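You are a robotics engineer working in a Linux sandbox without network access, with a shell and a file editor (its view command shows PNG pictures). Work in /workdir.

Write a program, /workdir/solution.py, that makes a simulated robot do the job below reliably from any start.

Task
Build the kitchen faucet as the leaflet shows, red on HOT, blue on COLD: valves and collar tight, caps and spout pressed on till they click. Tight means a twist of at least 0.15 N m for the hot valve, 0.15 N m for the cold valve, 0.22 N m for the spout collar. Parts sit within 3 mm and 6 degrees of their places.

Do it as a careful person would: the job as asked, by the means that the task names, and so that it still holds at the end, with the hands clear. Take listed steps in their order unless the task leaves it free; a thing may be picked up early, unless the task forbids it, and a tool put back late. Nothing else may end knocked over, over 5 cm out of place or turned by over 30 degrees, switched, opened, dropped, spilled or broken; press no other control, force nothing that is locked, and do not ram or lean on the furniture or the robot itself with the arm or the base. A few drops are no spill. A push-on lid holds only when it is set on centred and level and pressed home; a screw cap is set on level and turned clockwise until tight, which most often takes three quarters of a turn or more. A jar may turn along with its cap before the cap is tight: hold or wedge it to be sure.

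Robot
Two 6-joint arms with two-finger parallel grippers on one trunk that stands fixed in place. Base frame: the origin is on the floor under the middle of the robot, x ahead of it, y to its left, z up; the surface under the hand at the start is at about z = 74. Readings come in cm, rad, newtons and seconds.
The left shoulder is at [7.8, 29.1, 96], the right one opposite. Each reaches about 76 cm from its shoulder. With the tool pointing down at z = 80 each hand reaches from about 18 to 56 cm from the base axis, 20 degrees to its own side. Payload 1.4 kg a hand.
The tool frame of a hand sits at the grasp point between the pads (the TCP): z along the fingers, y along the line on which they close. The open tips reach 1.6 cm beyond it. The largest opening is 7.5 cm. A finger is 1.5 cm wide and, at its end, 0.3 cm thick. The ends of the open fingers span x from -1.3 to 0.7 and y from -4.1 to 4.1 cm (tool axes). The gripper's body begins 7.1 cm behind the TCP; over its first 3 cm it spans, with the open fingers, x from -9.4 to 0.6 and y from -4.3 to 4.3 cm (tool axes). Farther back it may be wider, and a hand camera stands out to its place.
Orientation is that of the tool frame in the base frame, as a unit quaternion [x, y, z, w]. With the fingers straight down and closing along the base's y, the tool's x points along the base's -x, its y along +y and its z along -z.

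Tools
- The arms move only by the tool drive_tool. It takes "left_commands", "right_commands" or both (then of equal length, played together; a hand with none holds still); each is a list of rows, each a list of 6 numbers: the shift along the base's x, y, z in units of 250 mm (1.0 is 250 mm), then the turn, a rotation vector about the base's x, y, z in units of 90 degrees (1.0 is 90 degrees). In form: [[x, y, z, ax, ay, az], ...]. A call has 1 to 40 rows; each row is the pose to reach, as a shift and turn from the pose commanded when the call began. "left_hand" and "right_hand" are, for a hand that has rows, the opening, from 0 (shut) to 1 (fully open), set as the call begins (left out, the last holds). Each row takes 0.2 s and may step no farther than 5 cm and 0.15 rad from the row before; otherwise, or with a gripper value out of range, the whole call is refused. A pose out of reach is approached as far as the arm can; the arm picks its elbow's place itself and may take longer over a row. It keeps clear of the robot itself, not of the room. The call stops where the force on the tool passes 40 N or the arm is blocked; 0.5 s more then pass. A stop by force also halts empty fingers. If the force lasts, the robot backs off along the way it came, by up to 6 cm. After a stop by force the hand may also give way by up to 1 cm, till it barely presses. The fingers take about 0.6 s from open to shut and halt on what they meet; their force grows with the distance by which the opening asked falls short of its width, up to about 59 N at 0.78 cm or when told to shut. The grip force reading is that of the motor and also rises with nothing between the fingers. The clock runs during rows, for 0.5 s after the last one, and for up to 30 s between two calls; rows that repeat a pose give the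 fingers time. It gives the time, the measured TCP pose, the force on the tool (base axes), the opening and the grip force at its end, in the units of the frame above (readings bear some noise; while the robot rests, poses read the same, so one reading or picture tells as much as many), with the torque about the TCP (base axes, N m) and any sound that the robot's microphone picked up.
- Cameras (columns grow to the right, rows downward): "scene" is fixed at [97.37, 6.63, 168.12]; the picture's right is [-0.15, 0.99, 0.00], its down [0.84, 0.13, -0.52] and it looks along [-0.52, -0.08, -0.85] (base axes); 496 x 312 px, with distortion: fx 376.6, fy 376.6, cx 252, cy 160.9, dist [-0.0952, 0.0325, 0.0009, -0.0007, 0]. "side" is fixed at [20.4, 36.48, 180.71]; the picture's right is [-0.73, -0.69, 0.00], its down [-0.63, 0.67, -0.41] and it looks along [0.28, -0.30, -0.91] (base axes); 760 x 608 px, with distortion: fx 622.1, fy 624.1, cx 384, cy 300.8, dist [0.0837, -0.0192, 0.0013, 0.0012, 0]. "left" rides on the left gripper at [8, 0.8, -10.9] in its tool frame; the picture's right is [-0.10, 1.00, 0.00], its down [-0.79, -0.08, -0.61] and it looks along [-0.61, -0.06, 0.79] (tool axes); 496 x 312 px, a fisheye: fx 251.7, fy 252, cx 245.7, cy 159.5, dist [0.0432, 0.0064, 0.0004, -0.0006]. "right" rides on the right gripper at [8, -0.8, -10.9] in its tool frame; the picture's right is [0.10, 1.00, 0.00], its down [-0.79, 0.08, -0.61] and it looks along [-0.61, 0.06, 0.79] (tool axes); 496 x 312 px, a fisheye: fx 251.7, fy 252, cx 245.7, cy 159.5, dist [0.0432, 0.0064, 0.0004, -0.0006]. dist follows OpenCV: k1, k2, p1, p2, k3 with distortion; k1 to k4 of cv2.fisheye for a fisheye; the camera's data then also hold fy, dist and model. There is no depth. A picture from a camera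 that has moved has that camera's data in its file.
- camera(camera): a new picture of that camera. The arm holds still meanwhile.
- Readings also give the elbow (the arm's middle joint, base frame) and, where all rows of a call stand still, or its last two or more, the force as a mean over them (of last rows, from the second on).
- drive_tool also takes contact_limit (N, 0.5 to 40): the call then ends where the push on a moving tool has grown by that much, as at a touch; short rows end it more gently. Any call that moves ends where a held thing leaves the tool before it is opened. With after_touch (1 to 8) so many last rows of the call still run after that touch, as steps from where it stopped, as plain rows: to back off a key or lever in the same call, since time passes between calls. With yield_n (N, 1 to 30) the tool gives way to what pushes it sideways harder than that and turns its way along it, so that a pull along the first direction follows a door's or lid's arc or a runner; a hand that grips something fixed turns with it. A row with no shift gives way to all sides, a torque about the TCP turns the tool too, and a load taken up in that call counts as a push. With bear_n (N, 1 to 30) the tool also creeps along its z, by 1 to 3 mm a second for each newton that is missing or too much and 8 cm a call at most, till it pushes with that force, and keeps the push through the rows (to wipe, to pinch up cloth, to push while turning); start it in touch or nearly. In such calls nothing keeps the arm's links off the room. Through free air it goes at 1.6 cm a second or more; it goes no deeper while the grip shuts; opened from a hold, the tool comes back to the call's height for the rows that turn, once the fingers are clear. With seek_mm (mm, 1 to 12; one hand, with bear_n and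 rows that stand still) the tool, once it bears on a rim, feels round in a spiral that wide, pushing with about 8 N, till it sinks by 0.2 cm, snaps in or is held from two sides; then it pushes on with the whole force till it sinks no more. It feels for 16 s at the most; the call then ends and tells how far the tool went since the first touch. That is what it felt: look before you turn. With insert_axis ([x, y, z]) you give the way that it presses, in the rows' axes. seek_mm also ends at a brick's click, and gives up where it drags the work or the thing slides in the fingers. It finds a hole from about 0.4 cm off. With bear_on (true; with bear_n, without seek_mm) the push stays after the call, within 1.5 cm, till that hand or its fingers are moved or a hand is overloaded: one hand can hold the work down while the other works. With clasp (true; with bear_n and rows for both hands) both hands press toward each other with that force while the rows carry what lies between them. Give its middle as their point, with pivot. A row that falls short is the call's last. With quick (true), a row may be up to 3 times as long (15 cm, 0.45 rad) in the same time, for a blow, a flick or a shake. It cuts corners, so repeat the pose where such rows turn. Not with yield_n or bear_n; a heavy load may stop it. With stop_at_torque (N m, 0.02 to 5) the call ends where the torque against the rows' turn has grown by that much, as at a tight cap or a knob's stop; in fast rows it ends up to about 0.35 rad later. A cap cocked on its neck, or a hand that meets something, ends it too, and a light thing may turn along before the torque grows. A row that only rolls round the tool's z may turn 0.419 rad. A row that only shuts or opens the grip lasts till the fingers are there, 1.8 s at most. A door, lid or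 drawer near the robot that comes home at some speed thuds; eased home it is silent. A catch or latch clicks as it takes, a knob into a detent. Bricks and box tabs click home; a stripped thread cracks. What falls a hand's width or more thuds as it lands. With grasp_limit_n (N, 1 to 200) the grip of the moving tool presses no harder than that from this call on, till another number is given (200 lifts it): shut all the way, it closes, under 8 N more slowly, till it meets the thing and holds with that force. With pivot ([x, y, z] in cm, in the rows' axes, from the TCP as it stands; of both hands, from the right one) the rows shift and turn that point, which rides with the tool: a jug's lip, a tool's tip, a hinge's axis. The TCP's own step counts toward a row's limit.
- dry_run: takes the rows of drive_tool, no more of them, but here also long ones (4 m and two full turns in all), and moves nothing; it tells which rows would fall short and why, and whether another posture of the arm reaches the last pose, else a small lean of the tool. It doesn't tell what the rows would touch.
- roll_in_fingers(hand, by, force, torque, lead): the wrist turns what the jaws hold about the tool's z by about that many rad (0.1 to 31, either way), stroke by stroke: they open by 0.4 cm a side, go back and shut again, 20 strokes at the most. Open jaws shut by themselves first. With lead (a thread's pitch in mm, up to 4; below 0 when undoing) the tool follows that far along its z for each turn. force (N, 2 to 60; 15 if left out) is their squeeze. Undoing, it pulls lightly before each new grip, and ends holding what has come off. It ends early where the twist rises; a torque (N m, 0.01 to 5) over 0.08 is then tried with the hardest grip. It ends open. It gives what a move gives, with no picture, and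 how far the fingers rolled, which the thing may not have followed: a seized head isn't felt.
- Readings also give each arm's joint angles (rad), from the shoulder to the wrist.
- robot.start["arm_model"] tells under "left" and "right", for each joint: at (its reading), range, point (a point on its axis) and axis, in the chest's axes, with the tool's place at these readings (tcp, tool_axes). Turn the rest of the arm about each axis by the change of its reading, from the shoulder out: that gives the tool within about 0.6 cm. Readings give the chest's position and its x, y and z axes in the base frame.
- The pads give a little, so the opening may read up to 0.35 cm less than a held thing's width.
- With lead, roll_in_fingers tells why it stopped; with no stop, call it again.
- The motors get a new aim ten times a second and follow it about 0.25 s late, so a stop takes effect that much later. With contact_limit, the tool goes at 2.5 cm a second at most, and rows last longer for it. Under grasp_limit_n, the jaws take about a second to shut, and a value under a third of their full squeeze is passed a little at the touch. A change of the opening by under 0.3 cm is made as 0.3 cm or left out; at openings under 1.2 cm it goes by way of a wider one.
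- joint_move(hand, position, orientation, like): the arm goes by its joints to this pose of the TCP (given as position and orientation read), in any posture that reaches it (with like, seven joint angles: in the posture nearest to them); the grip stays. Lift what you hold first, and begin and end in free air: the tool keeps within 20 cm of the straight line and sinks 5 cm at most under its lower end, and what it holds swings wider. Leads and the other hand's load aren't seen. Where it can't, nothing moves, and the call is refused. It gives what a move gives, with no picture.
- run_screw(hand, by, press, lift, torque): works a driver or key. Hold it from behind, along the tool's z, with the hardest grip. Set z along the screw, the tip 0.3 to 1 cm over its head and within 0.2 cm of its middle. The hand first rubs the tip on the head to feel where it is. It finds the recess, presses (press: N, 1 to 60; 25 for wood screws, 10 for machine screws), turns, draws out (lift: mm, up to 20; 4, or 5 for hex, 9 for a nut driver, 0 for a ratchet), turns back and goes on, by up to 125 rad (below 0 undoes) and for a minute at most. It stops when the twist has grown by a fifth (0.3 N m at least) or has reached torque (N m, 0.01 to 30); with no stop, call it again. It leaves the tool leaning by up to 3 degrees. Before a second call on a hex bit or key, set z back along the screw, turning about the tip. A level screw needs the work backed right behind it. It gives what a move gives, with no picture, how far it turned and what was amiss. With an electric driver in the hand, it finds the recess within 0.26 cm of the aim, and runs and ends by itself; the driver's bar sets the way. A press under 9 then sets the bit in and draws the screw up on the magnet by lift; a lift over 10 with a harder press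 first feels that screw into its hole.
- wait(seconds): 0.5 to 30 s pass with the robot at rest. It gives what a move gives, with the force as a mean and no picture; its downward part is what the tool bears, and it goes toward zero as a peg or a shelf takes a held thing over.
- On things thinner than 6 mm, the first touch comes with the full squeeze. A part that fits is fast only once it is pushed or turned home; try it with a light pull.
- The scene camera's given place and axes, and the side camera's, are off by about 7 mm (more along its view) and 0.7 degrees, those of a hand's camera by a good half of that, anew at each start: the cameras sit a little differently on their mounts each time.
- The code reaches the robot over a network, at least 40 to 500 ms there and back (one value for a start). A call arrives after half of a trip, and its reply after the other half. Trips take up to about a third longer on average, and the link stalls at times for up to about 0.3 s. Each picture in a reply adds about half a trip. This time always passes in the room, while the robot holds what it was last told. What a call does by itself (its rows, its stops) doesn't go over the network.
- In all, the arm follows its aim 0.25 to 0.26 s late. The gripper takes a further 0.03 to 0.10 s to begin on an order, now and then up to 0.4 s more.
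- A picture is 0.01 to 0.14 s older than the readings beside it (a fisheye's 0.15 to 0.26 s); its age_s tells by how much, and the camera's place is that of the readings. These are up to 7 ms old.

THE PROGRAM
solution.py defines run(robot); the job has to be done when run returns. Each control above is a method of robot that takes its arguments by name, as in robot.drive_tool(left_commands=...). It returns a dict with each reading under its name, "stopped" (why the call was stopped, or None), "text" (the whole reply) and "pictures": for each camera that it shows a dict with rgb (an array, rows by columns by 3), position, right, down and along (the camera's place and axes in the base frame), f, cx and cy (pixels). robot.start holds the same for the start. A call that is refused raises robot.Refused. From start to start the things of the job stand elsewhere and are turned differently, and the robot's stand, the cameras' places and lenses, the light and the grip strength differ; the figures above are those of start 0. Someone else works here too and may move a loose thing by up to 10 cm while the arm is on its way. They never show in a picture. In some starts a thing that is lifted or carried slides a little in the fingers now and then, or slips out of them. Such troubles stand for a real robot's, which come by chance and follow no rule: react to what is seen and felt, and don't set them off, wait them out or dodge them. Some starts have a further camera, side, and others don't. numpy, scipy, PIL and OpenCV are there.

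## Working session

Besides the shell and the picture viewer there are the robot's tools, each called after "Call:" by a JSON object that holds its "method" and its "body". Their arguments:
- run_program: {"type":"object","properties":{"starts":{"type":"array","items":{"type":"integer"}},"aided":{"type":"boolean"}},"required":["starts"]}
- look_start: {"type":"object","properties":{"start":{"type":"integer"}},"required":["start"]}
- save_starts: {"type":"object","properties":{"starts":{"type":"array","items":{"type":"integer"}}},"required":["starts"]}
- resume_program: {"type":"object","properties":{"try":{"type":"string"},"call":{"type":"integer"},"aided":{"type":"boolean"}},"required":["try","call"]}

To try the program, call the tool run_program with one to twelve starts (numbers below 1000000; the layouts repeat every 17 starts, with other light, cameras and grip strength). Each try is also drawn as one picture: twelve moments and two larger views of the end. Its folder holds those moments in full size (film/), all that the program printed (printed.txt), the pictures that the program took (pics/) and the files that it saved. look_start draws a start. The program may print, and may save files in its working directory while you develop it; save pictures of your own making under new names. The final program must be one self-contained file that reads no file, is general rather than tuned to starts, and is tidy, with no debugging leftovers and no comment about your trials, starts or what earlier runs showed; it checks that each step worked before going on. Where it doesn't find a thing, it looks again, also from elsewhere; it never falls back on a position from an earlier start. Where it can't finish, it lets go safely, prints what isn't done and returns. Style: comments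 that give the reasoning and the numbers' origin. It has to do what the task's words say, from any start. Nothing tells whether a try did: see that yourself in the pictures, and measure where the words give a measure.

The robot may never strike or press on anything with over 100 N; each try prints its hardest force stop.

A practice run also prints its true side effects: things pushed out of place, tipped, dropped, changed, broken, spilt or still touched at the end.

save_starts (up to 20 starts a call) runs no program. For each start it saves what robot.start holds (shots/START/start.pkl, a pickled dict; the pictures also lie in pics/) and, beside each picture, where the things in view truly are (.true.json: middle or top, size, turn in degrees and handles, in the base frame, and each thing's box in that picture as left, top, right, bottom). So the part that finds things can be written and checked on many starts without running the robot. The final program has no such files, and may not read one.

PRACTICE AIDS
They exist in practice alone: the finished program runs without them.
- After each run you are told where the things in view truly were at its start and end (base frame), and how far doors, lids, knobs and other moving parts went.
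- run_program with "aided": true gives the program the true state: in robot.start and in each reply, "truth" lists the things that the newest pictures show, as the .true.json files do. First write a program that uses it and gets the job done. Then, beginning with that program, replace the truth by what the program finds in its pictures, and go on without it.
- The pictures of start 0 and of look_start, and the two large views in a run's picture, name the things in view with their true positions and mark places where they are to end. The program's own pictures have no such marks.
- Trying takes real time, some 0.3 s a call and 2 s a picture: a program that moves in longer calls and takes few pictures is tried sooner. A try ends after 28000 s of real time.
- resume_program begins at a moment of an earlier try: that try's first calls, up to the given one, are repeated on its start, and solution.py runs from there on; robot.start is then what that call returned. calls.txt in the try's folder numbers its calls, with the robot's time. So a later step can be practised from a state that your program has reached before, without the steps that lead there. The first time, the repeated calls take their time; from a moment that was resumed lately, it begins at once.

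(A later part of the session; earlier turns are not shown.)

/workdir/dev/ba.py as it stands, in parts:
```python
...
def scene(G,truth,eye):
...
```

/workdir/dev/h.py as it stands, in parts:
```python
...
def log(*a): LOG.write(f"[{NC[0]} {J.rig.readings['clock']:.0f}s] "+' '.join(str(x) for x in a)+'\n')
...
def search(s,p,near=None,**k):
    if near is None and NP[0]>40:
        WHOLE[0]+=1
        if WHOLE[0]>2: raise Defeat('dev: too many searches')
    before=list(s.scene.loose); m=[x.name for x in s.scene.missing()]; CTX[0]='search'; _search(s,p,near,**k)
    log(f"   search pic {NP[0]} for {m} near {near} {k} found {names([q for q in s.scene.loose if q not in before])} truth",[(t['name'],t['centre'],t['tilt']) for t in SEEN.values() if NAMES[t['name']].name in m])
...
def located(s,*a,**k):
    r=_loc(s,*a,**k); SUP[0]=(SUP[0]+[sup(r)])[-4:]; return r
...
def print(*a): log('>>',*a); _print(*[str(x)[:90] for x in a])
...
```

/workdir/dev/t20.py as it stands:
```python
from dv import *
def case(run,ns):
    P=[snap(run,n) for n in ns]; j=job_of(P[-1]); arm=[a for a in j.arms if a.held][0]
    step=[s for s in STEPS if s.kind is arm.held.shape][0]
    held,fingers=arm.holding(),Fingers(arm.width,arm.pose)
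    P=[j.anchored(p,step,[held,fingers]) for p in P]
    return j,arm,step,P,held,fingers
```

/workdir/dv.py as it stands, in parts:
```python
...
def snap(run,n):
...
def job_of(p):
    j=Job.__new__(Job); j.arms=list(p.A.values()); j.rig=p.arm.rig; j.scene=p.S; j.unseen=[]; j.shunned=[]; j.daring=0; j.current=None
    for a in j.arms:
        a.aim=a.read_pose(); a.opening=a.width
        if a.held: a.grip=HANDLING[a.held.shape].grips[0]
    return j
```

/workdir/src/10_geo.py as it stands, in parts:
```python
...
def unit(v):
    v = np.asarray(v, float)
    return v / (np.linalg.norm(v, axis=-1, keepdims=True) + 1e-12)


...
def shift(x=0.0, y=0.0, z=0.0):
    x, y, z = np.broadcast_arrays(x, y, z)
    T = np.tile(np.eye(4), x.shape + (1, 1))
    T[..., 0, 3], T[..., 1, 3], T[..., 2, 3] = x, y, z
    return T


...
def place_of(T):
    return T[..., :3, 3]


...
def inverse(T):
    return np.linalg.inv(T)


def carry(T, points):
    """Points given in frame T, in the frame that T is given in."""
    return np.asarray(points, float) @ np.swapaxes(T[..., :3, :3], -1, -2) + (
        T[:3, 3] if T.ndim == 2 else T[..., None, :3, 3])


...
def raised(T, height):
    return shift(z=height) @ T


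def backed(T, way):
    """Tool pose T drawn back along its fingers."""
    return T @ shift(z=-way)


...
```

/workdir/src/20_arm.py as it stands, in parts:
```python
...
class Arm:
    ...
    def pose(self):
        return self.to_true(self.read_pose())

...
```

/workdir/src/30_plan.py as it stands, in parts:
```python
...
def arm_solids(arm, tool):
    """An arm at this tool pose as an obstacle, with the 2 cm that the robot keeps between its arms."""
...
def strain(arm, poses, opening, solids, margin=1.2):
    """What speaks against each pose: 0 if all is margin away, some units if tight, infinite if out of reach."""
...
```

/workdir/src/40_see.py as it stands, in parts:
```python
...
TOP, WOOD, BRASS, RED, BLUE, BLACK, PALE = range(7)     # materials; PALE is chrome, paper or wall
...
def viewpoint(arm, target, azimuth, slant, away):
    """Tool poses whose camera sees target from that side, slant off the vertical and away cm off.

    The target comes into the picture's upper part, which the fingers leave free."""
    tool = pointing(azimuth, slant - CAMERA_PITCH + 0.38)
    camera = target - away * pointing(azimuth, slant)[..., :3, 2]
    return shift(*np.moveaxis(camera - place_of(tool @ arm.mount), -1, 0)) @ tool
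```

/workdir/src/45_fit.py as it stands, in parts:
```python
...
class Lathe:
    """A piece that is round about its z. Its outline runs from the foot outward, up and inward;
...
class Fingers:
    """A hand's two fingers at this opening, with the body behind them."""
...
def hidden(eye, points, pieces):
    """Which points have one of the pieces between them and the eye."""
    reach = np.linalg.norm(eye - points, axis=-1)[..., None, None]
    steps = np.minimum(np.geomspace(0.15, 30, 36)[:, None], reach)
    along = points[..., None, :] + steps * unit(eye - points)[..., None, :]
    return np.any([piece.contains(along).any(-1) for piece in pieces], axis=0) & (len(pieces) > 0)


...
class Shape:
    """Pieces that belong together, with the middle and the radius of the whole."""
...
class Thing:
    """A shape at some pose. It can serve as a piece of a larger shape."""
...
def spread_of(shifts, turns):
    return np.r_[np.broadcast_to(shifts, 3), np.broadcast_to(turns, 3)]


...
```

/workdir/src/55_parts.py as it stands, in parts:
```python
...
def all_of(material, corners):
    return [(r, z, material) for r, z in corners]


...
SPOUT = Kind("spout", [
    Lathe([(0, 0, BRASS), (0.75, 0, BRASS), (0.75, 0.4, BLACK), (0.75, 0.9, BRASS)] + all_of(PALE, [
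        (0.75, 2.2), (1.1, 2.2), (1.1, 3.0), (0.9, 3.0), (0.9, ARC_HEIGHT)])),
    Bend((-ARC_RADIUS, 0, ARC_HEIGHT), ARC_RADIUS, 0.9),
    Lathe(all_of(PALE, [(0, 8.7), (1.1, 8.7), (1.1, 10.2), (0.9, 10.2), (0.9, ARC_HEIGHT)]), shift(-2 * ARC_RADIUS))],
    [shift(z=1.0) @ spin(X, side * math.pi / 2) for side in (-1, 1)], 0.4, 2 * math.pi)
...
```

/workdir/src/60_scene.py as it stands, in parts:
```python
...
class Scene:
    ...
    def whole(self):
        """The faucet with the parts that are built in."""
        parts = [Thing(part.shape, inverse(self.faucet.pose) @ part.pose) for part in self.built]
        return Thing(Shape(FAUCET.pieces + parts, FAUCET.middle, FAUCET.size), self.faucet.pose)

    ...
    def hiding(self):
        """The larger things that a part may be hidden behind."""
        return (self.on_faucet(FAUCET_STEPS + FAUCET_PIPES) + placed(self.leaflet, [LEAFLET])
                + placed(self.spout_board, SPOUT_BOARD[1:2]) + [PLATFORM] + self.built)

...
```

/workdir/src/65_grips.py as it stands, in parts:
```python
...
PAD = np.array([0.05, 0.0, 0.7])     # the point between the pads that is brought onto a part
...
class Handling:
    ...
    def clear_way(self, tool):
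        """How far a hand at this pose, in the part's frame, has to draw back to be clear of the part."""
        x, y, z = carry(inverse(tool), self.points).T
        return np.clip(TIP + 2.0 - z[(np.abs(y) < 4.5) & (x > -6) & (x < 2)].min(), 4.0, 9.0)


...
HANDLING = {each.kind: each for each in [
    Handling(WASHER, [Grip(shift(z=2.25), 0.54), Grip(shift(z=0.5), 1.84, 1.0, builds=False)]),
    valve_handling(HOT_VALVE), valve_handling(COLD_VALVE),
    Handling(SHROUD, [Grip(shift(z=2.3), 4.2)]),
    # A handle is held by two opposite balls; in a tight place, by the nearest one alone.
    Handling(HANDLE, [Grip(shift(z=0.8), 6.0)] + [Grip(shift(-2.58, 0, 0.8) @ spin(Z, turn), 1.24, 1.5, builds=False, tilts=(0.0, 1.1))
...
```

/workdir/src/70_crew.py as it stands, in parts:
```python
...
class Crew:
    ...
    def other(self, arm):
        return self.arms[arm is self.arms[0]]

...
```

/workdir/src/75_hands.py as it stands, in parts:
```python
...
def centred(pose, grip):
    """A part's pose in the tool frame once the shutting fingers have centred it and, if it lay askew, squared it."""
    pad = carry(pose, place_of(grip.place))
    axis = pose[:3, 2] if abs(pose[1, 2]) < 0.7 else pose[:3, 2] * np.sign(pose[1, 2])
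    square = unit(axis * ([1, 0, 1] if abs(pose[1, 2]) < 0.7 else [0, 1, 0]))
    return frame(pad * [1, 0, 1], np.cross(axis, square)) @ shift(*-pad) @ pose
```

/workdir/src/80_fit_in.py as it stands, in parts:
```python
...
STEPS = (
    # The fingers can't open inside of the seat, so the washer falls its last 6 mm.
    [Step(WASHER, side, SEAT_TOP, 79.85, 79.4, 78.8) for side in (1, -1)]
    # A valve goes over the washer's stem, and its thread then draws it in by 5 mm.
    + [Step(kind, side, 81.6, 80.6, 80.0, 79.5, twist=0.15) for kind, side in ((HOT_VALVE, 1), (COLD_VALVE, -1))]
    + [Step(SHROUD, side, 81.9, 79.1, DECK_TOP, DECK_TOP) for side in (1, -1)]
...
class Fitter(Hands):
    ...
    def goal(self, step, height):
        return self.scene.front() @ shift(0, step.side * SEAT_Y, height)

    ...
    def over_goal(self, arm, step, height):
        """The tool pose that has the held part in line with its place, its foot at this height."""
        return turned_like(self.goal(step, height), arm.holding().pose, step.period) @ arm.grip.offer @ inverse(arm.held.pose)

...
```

View /workdir/v/s.png

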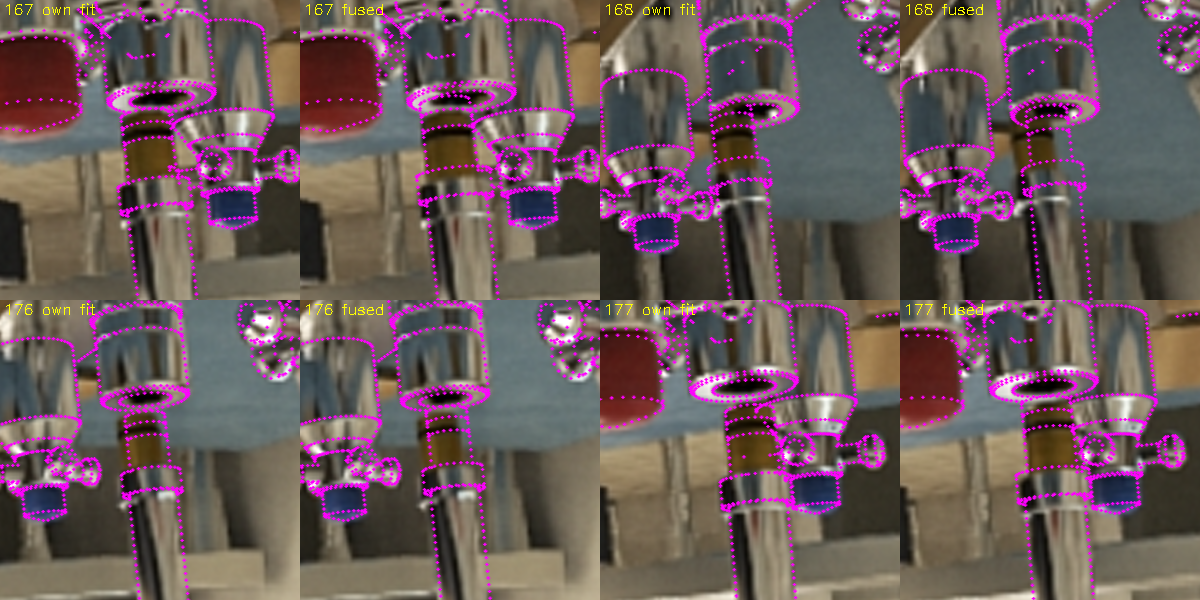

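```bash
cd /workdir && cat > dev/t21.py <<'E'
exec(open('dev/t20.py').read())
import re
def spout_cases():
    out=[]
    for d in sorted(glob.glob('runs/02[89]_start*')):
        on=False
        for l in open(d+'/log.txt'):
            if 'STEP' in l: on='spout' in l
            m=re.search(r'measure pic (\d+)',l)
            if on and m: n=int(m[1]); out.append((d[5:],(n-2,n-1,n)))
    return out
def stem(top,size=1.5):
    return Shape([Lathe([(0,0,BRASS),(0.75,0,BRASS),(0.75,0.5,BLACK),(0.75,0.8,BRASS)]+all_of(PALE,[(0.75,2.2),(1.1,2.2),(1.1,3.25),(0.9,3.25),(0.9,top)]))],(0,0,1.5),size)
def err(p,pose):
    t=[t for t in p.truth if 'swan' in t['name']][0]
    return carry(inverse(p.G)@pose,SPOUT.middle)-t['centre'],t['tilt']
E
python3 - <<'E'
exec(open('dev/t21.py').read())
C=spout_cases(); print(len(C))
from collections import defaultdict
R=defaultdict(list); last=None
for run,ns in C:
    if sum(1 for x in R['run'] if x==run)>=3: continue
    try:
        P0=snap(run,ns[0]); j,arm,step,P,held,fingers=case(run,ns)
    except Exception as e: print(run,ns,e); continue
    if P[0].arm.name!=arm.name: continue
    P0.arm=P[0].arm
    R['run'].append(run)
    pivot,others=arm.pose@shift(*PAD),[j.scene.whole(),fingers]
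    sp=spread_of((0.2,0.15,0.2),(0.012,0.025,0.02))
    A=held.located(P,sp,others,pivot)
    B=Thing(stem(10.5),A.pose).located(P[1:],spread_of(0.4,0.02),others)
    c=Thing(SPOUT,arm.pose@centred(arm.held.pose,arm.grip))
    C1=c.located([P0],sp,[fingers],pivot)
    D=Thing(stem(10.5),C1.pose).located(P[1:],spread_of(0.4,0.02),others)
    E=Thing(stem(10.5),c.pose).located(P[1:],spread_of(0.4,0.03),others)
    F=Thing(stem(4),A.pose).located(P[1:],spread_of(0.4,0.02),others)
    v=[unit((place_of(p.pose)-place_of(held.pose))*[1,1,0]) for p in P[1:]]
    s=f'{run} {ns[2]} apart {math.degrees(math.acos(v[0]@v[1])):.0f} '
    for k,x in zip('ABDEF',(A,B,D,E,F)):
        e,t=err(P[-1],x.pose); R[k].append(e); s+=f' {k} {e[:2]} f{(place_of(x.pose)-place_of(B.pose))[:2]}'
    print(s,f'{B.support:.2f} {D.support:.2f} {F.support:.2f}')
for k in 'ABDEF': print(k,np.mean(R[k],0),np.sqrt(np.mean(np.square(R[k]),0)))
E
```

```text
88
028_start18 233 apart 11  A [-0.01 -0.25] f[-0.01 -0.29] B [-0.01  0.05] f[0. 0.] D [ 0.04 -0.06] f[-0.04  0.21] E [-0.04 -0.01] f[0.   0.05] F [0.   0.05] f[-0.01 -0.  ] 0.55 0.54 0.55
028_start18 236 apart 34  A [ 0.08 -0.16] f[ 0.02 -0.34] B [0.07 0.16] f[0. 0.] D [0.06 0.  ] f[ 0.01 -0.03] E [0.07 0.06] f[-0.01  0.04] F [0.11 0.14] f[ 0.   -0.03] 0.48 0.49 0.45
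028_start18 239 apart 34  A [-0.01 -0.12] f[ 0.08 -0.32] B [-0.08  0.21] f[0. 0.] D [-0.17  0.07] f[ 0.03 -0.01] E [-0.07  0.14] f[-0.    0.03] F [-0.09  0.24] f[-0.02  0.02] 0.47 0.46 0.43
028_start21 218 apart 23  A [0.06 0.06] f[0.04 0.07] B [ 0.04 -0.  ] f[0. 0.] D [0.1  0.06] f[-0.02  0.  ] E [0.06 0.03] f[ 0.01 -0.1 ] F [-0.01  0.02] f[0.01 0.02] 0.47 0.47 0.47
028_start21 221 apart 45  A [0.01 0.15] f[0.05 0.04] B [-0.    0.11] f[0. 0.] D [0.07 0.09] f[-0.02 -0.  ] E [0.03 0.08] f[-0.01 -0.05] F [-0.02  0.03] f[-0.01 -0.08] 0.49 0.49 0.46
028_start23 168 apart 33  A [ 0.03 -0.04] f[ 0.08 -0.35] B [-0.04  0.32] f[0. 0.] D [ 0.09 -0.36] f[ 0.05 -0.62] E [ 0.06 -0.37] f[ 0.06 -0.65] F [-0.05  0.33] f[0.01 0.  ] 0.50 0.41 0.49
028_start23 171 apart 34  A [ 0.12 -0.17] f[ 0.07 -0.19] B [0.05 0.05] f[0. 0.] D [0.01 0.11] f[ 0.02 -0.06] E [0.05 0.11] f[ 0.   -0.03] F [ 0.04 -0.  ] f[ 0.02 -0.03] 0.49 0.49 0.48
028_start27 174 apart 34  A [ 0.06 -0.09] f[ 0.15 -0.17] B [-0.    0.09] f[0. 0.] D [-0.03  0.09] f[ 0.01 -0.01] E [0.02 0.09] f[-0.01 -0.  ] F [-0.06  0.09] f[ 0.02 -0.01] 0.40 0.40 0.39
028_start27 177 apart 34  A [ 0.08 -0.11] f[ 0.15 -0.2 ] B [-0.02  0.1 ] f[0. 0.] D [0.04 0.08] f[-0.02 -0.02] E [0.05 0.14] f[-0.03  0.02] F [-0.05  0.09] f[-0.01  0.  ] 0.42 0.43 0.37
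028_start27 180 apart 34  A [ 0.03 -0.1 ] f[ 0.09 -0.19] B [-0.04  0.1 ] f[0. 0.] D [-0.02  0.09] f[-0.01 -0.  ] E [-0.03  0.14] f[-0. -0.] F [-0.01  0.03] f[ 0.01 -0.06] 0.42 0.42 0.37
028_start28 193 apart 34  A [ 0.09 -0.01] f[ 0.1  -0.04] B [0.01 0.05] f[0. 0.] D [-0.04  0.08] f[ 0.02 -0.  ] E [0.03 0.12] f[-0.01 -0.03] F [-0.02  0.04] f[-0.   -0.01] 0.46 0.46 0.48
028_start28 196 apart 34  A [-0.01  0.05] f[0.1  0.12] B [-0.1  -0.07] f[0. 0.] D [-0.1  -0.07] f[ 0.   -0.02] E [-0.06  0.01] f[-0.01 -0.01] F [-0.15 -0.06] f[-0.01  0.02] 0.43 0.43 0.44
028_start28 199 apart 34  A [-0.03  0.13] f[0.15 0.07] B [-0.14  0.07] f[0. 0.] D [-0.17  0.05] f[0.02 0.03] E [-0.08  0.01] f[-0.02  0.  ] F [-0.17  0.11] f[-0.    0.04] 0.42 0.42 0.42
028_start30 179 apart 23  A [0.03 0.03] f[0.05 0.11] B [ 0.02 -0.07] f[0. 0.] D [ 0.01 -0.27] f[-0.01  0.11] E [ 0.09 -0.12] f[-0.03  0.07] F [ 0.01 -0.08] f[ 0.01 -0.  ] 0.54 0.53 0.50
028_start30 182 apart 34  A [0.1  0.03] f[0.11 0.09] B [ 0.03 -0.08] f[0. 0.] D [ 0.01 -0.12] f[0.01 0.02] E [ 0.05 -0.2 ] f[-0.02  0.07] F [-0.04 -0.03] f[-0.02  0.05] 0.45 0.45 0.39
028_start31 183 apart 24  A [-0.05  0.28] f[-0.07  0.45] B [-0.   -0.17] f[0. 0.] D [ 0.05 -0.19] f[-0.02 -0.02] E [ 0.01 -0.02] f[ 0.   -0.14] F [-0.02 -0.11] f[0.01 0.07] 0.44 0.44 0.42
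028_start31 186 apart 46  A [-0.02  0.26] f[-0.1   0.44] B [ 0.08 -0.14] f[0. 0.] D [ 0.12 -0.06] f[-0.02  0.01] E [0.08 0.12] f[ 0.  -0.1] F [ 0.09 -0.19] f[-0. -0.] 0.45 0.45 0.42
028_start31 189 apart 34  A [0.04 0.25] f[-0.05  0.35] B [ 0.09 -0.08] f[0. 0.] D [ 0.13 -0.08] f[-0.01 -0.02] E [0.11 0.12] f[-0.   -0.12] F [ 0.08 -0.09] f[0. 0.] 0.49 0.49 0.45
028_start32 171 apart 33  A [-0.    0.01] f[ 0.05 -0.05] B [-0.02  0.07] f[0. 0.] D [-0.08  0.08] f[ 0.02 -0.01] E [-0.06  0.11] f[ 0.02 -0.07] F [-0.02  0.04] f[ 0.01 -0.02] 0.45 0.46 0.45
028_start32 174 apart 45  A [-0.06 -0.  ] f[-0.04 -0.01] B [0.01 0.02] f[0. 0.] D [ 0.03 -0.02] f[-0.01  0.01] E [0.   0.07] f[-0.   -0.06] F [ 0. -0.] f[-0.   -0.02] 0.43 0.43 0.42
028_start32 177 apart 45  A [-0.03 -0.03] f[ 0.14 -0.09] B [-0.1   0.08] f[0. 0.] D [-0.01  0.04] f[-0.03 -0.  ] E [-0.06  0.18] f[-0.01 -0.05] F [-0.12  0.04] f[ 0.01 -0.02] 0.46 0.46 0.46
029_start34 177 apart 34  A [ 0.2  -0.03] f[ 0.1  -0.18] B [0.1  0.15] f[0. 0.] D [0.07 0.34] f[0.   0.22] E [ 0.14 -0.04] f[-0.01 -0.09] F [0.08 0.35] f[-0.    0.17] 0.52 0.50 0.46
029_start34 180 apart 34  A [ 0.13 -0.01] f[ 0.17 -0.17] B [-0.02  0.17] f[0. 0.] D [-0.05  0.17] f[0.01 0.02] E [-0.01  0.19] f[-0.   -0.01] F [-0.05  0.17] f[0.01 0.01] 0.49 0.50 0.46
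029_start36 165 apart 22  A [0.1 0.2] f[0.11 0.26] B [ 0.03 -0.07] f[0. 0.] D [-0.01 -0.1 ] f[ 0.01 -0.01] E [ 0.07 -0.06] f[-0.01 -0.05] F [-0.01  0.02] f[0.01 0.08] 0.53 0.52 0.50
029_start36 168 apart 45  A [0.15 0.46] f[0.24 0.61] B [-0.02 -0.14] f[0. 0.] D [ 0.19 -0.5 ] f[ 0.55 -0.41] E [-0.02  0.15] f[-0.02 -0.18] F [-0.11 -0.28] f[ 0.   -0.13] 0.46 0.37 0.45
029_start36 171 apart 45  A [0.01 0.44] f[-0.02  0.53] B [ 0.06 -0.07] f[0. 0.] D [ 0.12 -0.02] f[-0.02 -0.02] E [0.1  0.25] f[-0.01 -0.16] F [ 0.02 -0.12] f[ 0.01 -0.03] 0.41 0.41 0.40
029_start37 180 apart 23  A [0.03 0.19] f[0.02 0.07] B [0.05 0.11] f[0. 0.] D [0.05 0.1 ] f[0. 0.] E [0.04 0.06] f[ 0.01 -0.1 ] F [0.   0.18] f[-0.    0.06] 0.43 0.43 0.43
029_start37 183 apart 45  A [0.03 0.07] f[0.07 0.01] B [0.03 0.06] f[0. 0.] D [-0.04  0.16] f[ 0.02 -0.01] E [0.03 0.25] f[ 0.   -0.07] F [-0.02  0.05] f[ 0.01 -0.  ] 0.48 0.48 0.48
029_start38 244 apart 22  A [-0.01 -0.02] f[ 0.1 -0.3] B [-0.1  0.3] f[0. 0.] D [0.04 0.29] f[-0.08  0.13] E [0.02 0.26] f[-0.06  0.07] F [-0.1   0.34] f[-0.    0.03] 0.53 0.51 0.54
029_start38 247 apart 33  A [-0.03  0.01] f[0.09 0.05] B [-0.08 -0.03] f[0. 0.] D [-0.11 -0.08] f[0.01 0.06] E [-0.08 -0.12] f[-0. -0.] F [-0.11 -0.04] f[0.01 0.  ] 0.55 0.54 0.50
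029_start38 250 apart 34  A [-0.23  0.31] f[-0.26  0.6 ] B [ 0.01 -0.28] f[0. 0.] D [ 0.16 -0.37] f[-0.05 -0.  ] E [ 0.02 -0.18] f[ 0.   -0.09] F [-0.02 -0.3 ] f[-0.01  0.01] 0.56 0.56 0.52
029_start40 163 apart 23  A [ 0.13 -0.11] f[ 0.11 -0.12] B [0.06 0.04] f[0. 0.] D [0.05 0.02] f[ 0.01 -0.  ] E [0.09 0.02] f[-0.01 -0.03] F [ 0.03 -0.01] f[ 0.02 -0.03] 0.51 0.50 0.51
029_start40 166 apart 23  A [ 0.09 -0.02] f[ 0.04 -0.02] B [0.04 0.01] f[0. 0.] D [ 0.08 -0.04] f[-0.01  0.01] E [0.04 0.03] f[ 0.01 -0.04] F [ 0.07 -0.03] f[ 0.01 -0.03] 0.52 0.52 0.49
029_start40 169 apart 34  A [ 0.1  -0.03] f[ 0.16 -0.39] B [-0.05  0.38] f[0. 0.] D [-0.    0.26] f[ 0.   -0.11] E [-0.03  0.3 ] f[ 0.02 -0.23] F [-0.02  0.14] f[ 0.03 -0.25] 0.46 0.46 0.47
029_start41 178 apart 34  A [0.14 0.03] f[ 0.17 -0.05] B [0.03 0.1 ] f[0. 0.] D [0.1  0.09] f[-0.02  0.01] E [ 0.12 -0.04] f[-0.03  0.04] F [-0.01  0.1 ] f[-0.01  0.01] 0.50 0.50 0.48
029_start41 181 apart 44  A [0.06 0.25] f[0.15 0.05] B [-0.03  0.22] f[0. 0.] D [0.  0.2] f[-0.01  0.  ] E [0.05 0.08] f[-0.03  0.04] F [-0.06  0.19] f[ 0.   -0.01] 0.47 0.47 0.43
029_start42 218 apart 11  A [0.01 0.24] f[-0.01  0.05] B [0.02 0.19] f[0. 0.] D [0.15 0.05] f[-0.04 -0.06] E [0.05 0.11] f[-0.   -0.19] F [-0.02  0.23] f[0.02 0.04] 0.42 0.42 0.45
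029_start42 221 apart 34  A [-0.05  0.06] f[-0.03  0.22] B [-0.   -0.12] f[0. 0.] D [ 0.13 -0.07] f[-0.04 -0.01] E [0.04 0.02] f[-0.01 -0.09] F [-0.02 -0.19] f[ 0.   -0.04] 0.44 0.44 0.44
029_start42 224 apart 34  A [0.02 0.14] f[-0.01  0.17] B [ 0.05 -0.01] f[0. 0.] D [0.16 0.01] f[-0.04 -0.06] E [0.06 0.15] f[-0.   -0.12] F [ 0.04 -0.06] f[ 0.   -0.03] 0.44 0.44 0.43
029_start46 178 apart 46  A [-0.17  0.26] f[ 0.02 -0.01] B [-0.14  0.27] f[0. 0.] D [1.62 0.15] f[1.86 0.1 ] E [1.71 0.21] f[1.81 0.07] F [-0.16  0.25] f[ 0.   -0.02] 0.42 0.15 0.38
029_start46 181 apart 79  A [0.   0.03] f[-0.01 -0.09] B [0.04 0.12] f[0. 0.] D [ 2.09 -0.2 ] f[ 2.1  -0.19] E [ 2.13 -0.09] f[ 2.17 -0.25] F [0.01 0.14] f[-0.    0.01] 0.35 0.19 0.32
A [ 0.03  0.06 -0.21] [0.09 0.17 0.26]
B [-0.    0.06 -0.08] [0.06 0.15 0.1 ]
D [ 0.12  0.   -0.07] [0.42 0.17 0.15]
E [ 0.12  0.06 -0.07] [0.43 0.15 0.13]
F [-0.02  0.04 -0.09] [0.07 0.16 0.11]
```

```bash
cd /workdir && cat src/20_arm.py | sed -n 1,152p; grep -n "def viewpoint" -A14 src/40_see.py
```

```text
# ------------------------------------------------------------------ moving an arm

FULL_OPENING = 7.5
EMPTY = 0.12      # fingers that shut closer than this hold nothing
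# Set-up errors of an arm, as one vector: joint zero offsets (degrees), sag of the joints
# under the arm's weight (degrees at full lever), shift (cm) and turn (degrees) of its camera.
OFFSETS, SAG, CAMERA_SHIFT, CAMERA_TURN = slice(0, 6), slice(6, 10), slice(10, 13), slice(13, 16)
ERROR_SPREAD = np.r_[[1.5] * 6, [0.4] * 4, 0.25, 0.25, 0.45, [0.4] * 3]


def joint_errors(q, errors):
    """True minus read joint angles."""
    upper = q[..., 1]
    fore = upper + q[..., 2] - math.pi / 2
    hand = fore + q[..., 3] - math.pi / 2
    # Horizontal levers (cm) of the three links, weighted by the mass that each joint bears.
    r1, r2, r3 = UPPER_ARM * np.sin(upper), 24.5 * np.cos(fore) + 6 * np.sin(fore), -12 * np.sin(hand)
    load = np.stack([(r1 + 0.7 * r2 + 0.3 * r3) / 30, (r2 + 0.5 * r3) / 25, r3 / 12,
                     np.cos(q[..., 4]) * np.cos(hand)], -1)
    degrees = errors[OFFSETS] + np.zeros_like(q)
    degrees[..., 1:5] += errors[SAG] * load
    return np.radians(degrees)


class Setback(Exception):
    """Something didn't go as planned, and the step has to be taken up anew."""


class Rig:
    """Makes the robot's calls and keeps its latest readings."""

    def __init__(self, robot):
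        self.robot, self.readings, self.clicks = robot, robot.start, 0
        self.berth = 0.0         # extra room (cm) between the arms, once the robot has found them too close

    def call(self, name, **arguments):
        try:
            reply = getattr(self.robot, name)(**arguments)
        except self.robot.Refused as refusal:
            raise Setback(f"a call was refused: {refusal}") from refusal
        if "clock" in reply:
            self.readings = reply
        self.clicks += any("heard" in line and ("snap" in line or "click" in line) for line in reply["text"].splitlines())
        self.berth = min(self.berth + 1.0 * ("meet the other arm" in reply["text"]), 3.0)
        return reply


class Arm:
    """One arm. Its methods take and give true poses; the readings' errors are dealt with here."""

    def __init__(self, rig, name):
        self.rig, self.name, self.side = rig, name, SIDES[name]
        self.errors, self.fingertips = np.zeros(len(ERROR_SPREAD)), None
        self.aim = self.read_pose()          # the pose last commanded, as the robot reckons it
        self.opening = self.width
        self.held = self.grip = None         # the part in the hand, with its pose in the tool frame, and how it is held
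        self.slipped = False                 # whether that part has been felt to leave it
        camera = rig.robot.start["pictures"][name]
        axes = np.array([camera["right"], camera["down"], camera["along"]], float).T
        self.given_mount = inverse(self.aim) @ frame(camera["position"], Rotation.from_matrix(axes).as_rotvec())

    def reading(self, what):
        return self.rig.readings[f"{self.name}_{what}"]

    def read_pose(self):
        return frame(self.reading("position"), Rotation.from_quat(self.reading("orientation")).as_rotvec())

    def to_true(self, T):
        q = solve_joints(self.side, T)[0]
        return forward(self.side, q + joint_errors(q, self.errors))

    def to_read(self, T):
        q = solve_joints(self.side, T)[0]
        return forward(self.side, q - joint_errors(q, self.errors))

    @property
    def pose(self):
        return self.to_true(self.read_pose())

    @property
    def mount(self):
        """The camera's pose in the tool frame."""
        return self.given_mount @ frame(self.errors[CAMERA_SHIFT], np.radians(self.errors[CAMERA_TURN]))

    @property
    def width(self):
        return self.reading("gripper_width")

    def holding(self):
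        """The held part, where it is in the room."""
        return Thing(self.held.shape, self.pose @ self.held.pose)

    def room(self, T):
        """How far (rad) poses are from the arm's limits; 10 cm of stretch count as one rad."""
        q, stretch = solve_joints(self.side, T)
        q = q - joint_errors(q, self.errors)
        inside = np.minimum(q - JOINT_RANGE[:, 0], JOINT_RANGE[:, 1] - q).min(-1)
        return np.minimum(inside, stretch / 10)

    def rows(self, poses):
        steps = (place_of(poses) - place_of(self.aim)) / 25
        return np.c_[steps, rotvec_between(self.aim, poses) / (math.pi / 2)].tolist()

    def send(self, poses, opening=None, **how):
        """One drive_tool call through these read poses. Tells whether it got to the last."""
        how[f"{self.name}_commands"] = self.rows(poses)
        if opening is not None:
            self.opening = min(opening, FULL_OPENING)
            how[f"{self.name}_hand"] = self.opening / FULL_OPENING
        reply = self.rig.call("drive_tool", **how)
        if self.held is not None and "left the tool" in (reply["stopped"] or ""):
            self.slipped = True
        # After a stop or a pose out of reach, the robot goes on from where it is.
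        self.aim = self.read_pose() if reply["stopped"] or "out of reach" in reply["text"] else poses[-1]
        return not reply["stopped"] and distance(place_of(self.aim), place_of(poses[-1])) < 1.0

    def drive(self, goals, step=3.0, turn=0.12, rest=0, **how):
        """Go through the true poses in straight lines, by step cm and turn rad a row at most."""
        poses, last = [], self.aim
        for goal in self.to_read(np.reshape(goals, (-1, 4, 4))):
            way, about = place_of(goal) - place_of(last), rotvec_between(last, goal)
            count = max(1, math.ceil(max(np.linalg.norm(way) / step, np.linalg.norm(about) / turn)))
            poses += [moved(last, way * k / count, about * k / count) for k in range(1, count + 1)]
            last = goal
        poses = np.array(poses + [last] * rest)
        while len(poses):
            # A row's turn is counted from the call's start, so keep that under half a turn.
            too_far = np.linalg.norm(rotvec_between(self.aim, poses[:40]), axis=1) > 2.8
            count = int(np.argmax(too_far)) if too_far.any() else 40
            if not self.send(poses[:count], **how):
                return False
            poses = poses[count:]
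        return True

    def hold_still(self, rows, **how):
        return self.send(np.tile(self.aim, (rows, 1, 1)), **how)

    def nudge(self, way, about=(0.0, 0.0, 0.0), **how):
        """Move from the commanded pose, so that the joints' lag is kept as it is."""
        return self.drive(moved(self.to_true(self.aim), way, about), **how)

    def settle(self, goal, within=0.06):
        """Take out the millimetres by which the sticking joints rest off their aim, sideways
        above all. Tells whether the hand is then at the goal, or something holds it off."""
        for _ in range(6):
            way, about = place_of(goal) - place_of(self.pose), rotvec_between(self.pose, goal)
            if np.linalg.norm(way * [1, 1, 0.4]) < within or distance(place_of(self.aim), place_of(self.read_pose())) > 0.9:
                break
            self.nudge(0.6 * way, 0.6 * about * (np.linalg.norm(about) > 0.015))
        return distance(place_of(self.pose), place_of(goal)) < 0.3
89:def viewpoint(arm, target, azimuth, slant, away):
90-    """Tool poses whose camera sees target from that side, slant off the vertical and away cm off.
91-
92-    The target comes into the picture's upper part, which the fingers leave free."""
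93-    tool = pointing(azimuth, slant - CAMERA_PITCH + 0.38)
94-    camera = target - away * pointing(azimuth, slant)[..., :3, 2]
95-    return shift(*np.moveaxis(camera - place_of(tool @ arm.mount), -1, 0)) @ tool
```

```bash
cd /workdir && python3 - <<'E'
exec(open('dev/t21.py').read())
C=spout_cases(); done=set()
for run,ns in C:
    if run in done: continue
    done.add(run)
    p=snap(run,ns[1]); j=job_of(p); arm=[a for a in j.arms if a.held][0]; step=STEPS[-1]
    watcher,put=j.other(arm),j.over_goal(arm,step,step.release)
    points=carry(j.goal(step,step.entry),[(x,y,z) for x in (-0.7,0.7) for y in (-0.7,0.7) for z in (0.1,1.2)])
    hands=[arm.pose,put,raised(backed(put,HANDLING[step.kind].clear_way(inverse(arm.held.pose))),0.6)]
    solids=j.solids(watcher)+[s for h in hands for s in arm_solids(arm,h)]
    target=points.mean(0); out=[]
    for az in np.radians(np.arange(-180,180,15)):
        slants,aways=(v.ravel() for v in np.meshgrid(np.arange(0.6,1.35,0.11),21*np.array([.85,1,1.25,1.55])))
        tools=viewpoint(watcher,target,az+0*slants,slants,aways[:,None]); eyes=place_of(tools@watcher.mount)
        c=(slants-1)**2+4*np.log(aways/21)**2+strain(watcher,tools,7.5,solids,3.0)
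        c+=[5*hidden(e,points,j.scene.hiding()+[Fingers(arm.width,j.over_goal(arm,step,step.entry+.6))]).mean() for e in eyes]
        if c.min()<8: out.append(f'{math.degrees(az):.0f}:{c.min():.1f}')
    print(run,watcher.name,place_of(j.scene.faucet.pose)[:2],' '.join(out))
E
```

```text
028_start18 left [49.03  2.55] -90:0.3 -75:0.8 -60:0.8
028_start21 left [42.65  6.02] -105:1.4 -90:0.3 -75:0.8 -60:0.8
028_start23 left [54.13  4.68] -90:0.3 -75:0.8 -60:0.8
028_start27 left [48.63  5.36] -90:0.3 -75:0.8 -60:0.8
028_start28 left [52.94  1.23] -90:0.3 -75:0.8 -60:0.8
028_start30 left [53.4  -4.58] -90:0.3 -75:0.8 -60:0.8
028_start31 left [44.07  1.78] -105:3.7 -90:0.3 -75:0.8 -60:0.8
028_start32 left [42.78  0.43] -105:2.1 -90:0.3 -75:0.8 -60:0.8
029_start34 left [53.   -0.14] -90:0.3 -75:0.8 -60:0.8
029_start36 left [38.81 -4.71] -105:0.9 -90:0.3 -75:0.8 -60:0.8
029_start37 left [42.91 -4.89] -105:1.1 -90:0.3 -75:0.8 -60:0.8
029_start38 left [42.62  6.13] -105:5.4 -90:0.3 -75:0.3 -60:0.8 -45:6.3
029_start40 left [54.06  4.67] -90:0.3 -75:0.8 -60:0.8
029_start41 left [44.17 -5.91] -105:0.3 -90:0.3 -75:0.8 -60:0.8
029_start42 left [38.07  5.26] -105:5.0 -90:0.3 -75:0.8 -60:0.8
029_start46 left [52.67  4.07] -90:0.2 -75:0.2 -60:0.3 -45:0.8 -30:0.8 -15:0.8 0:0.8
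```

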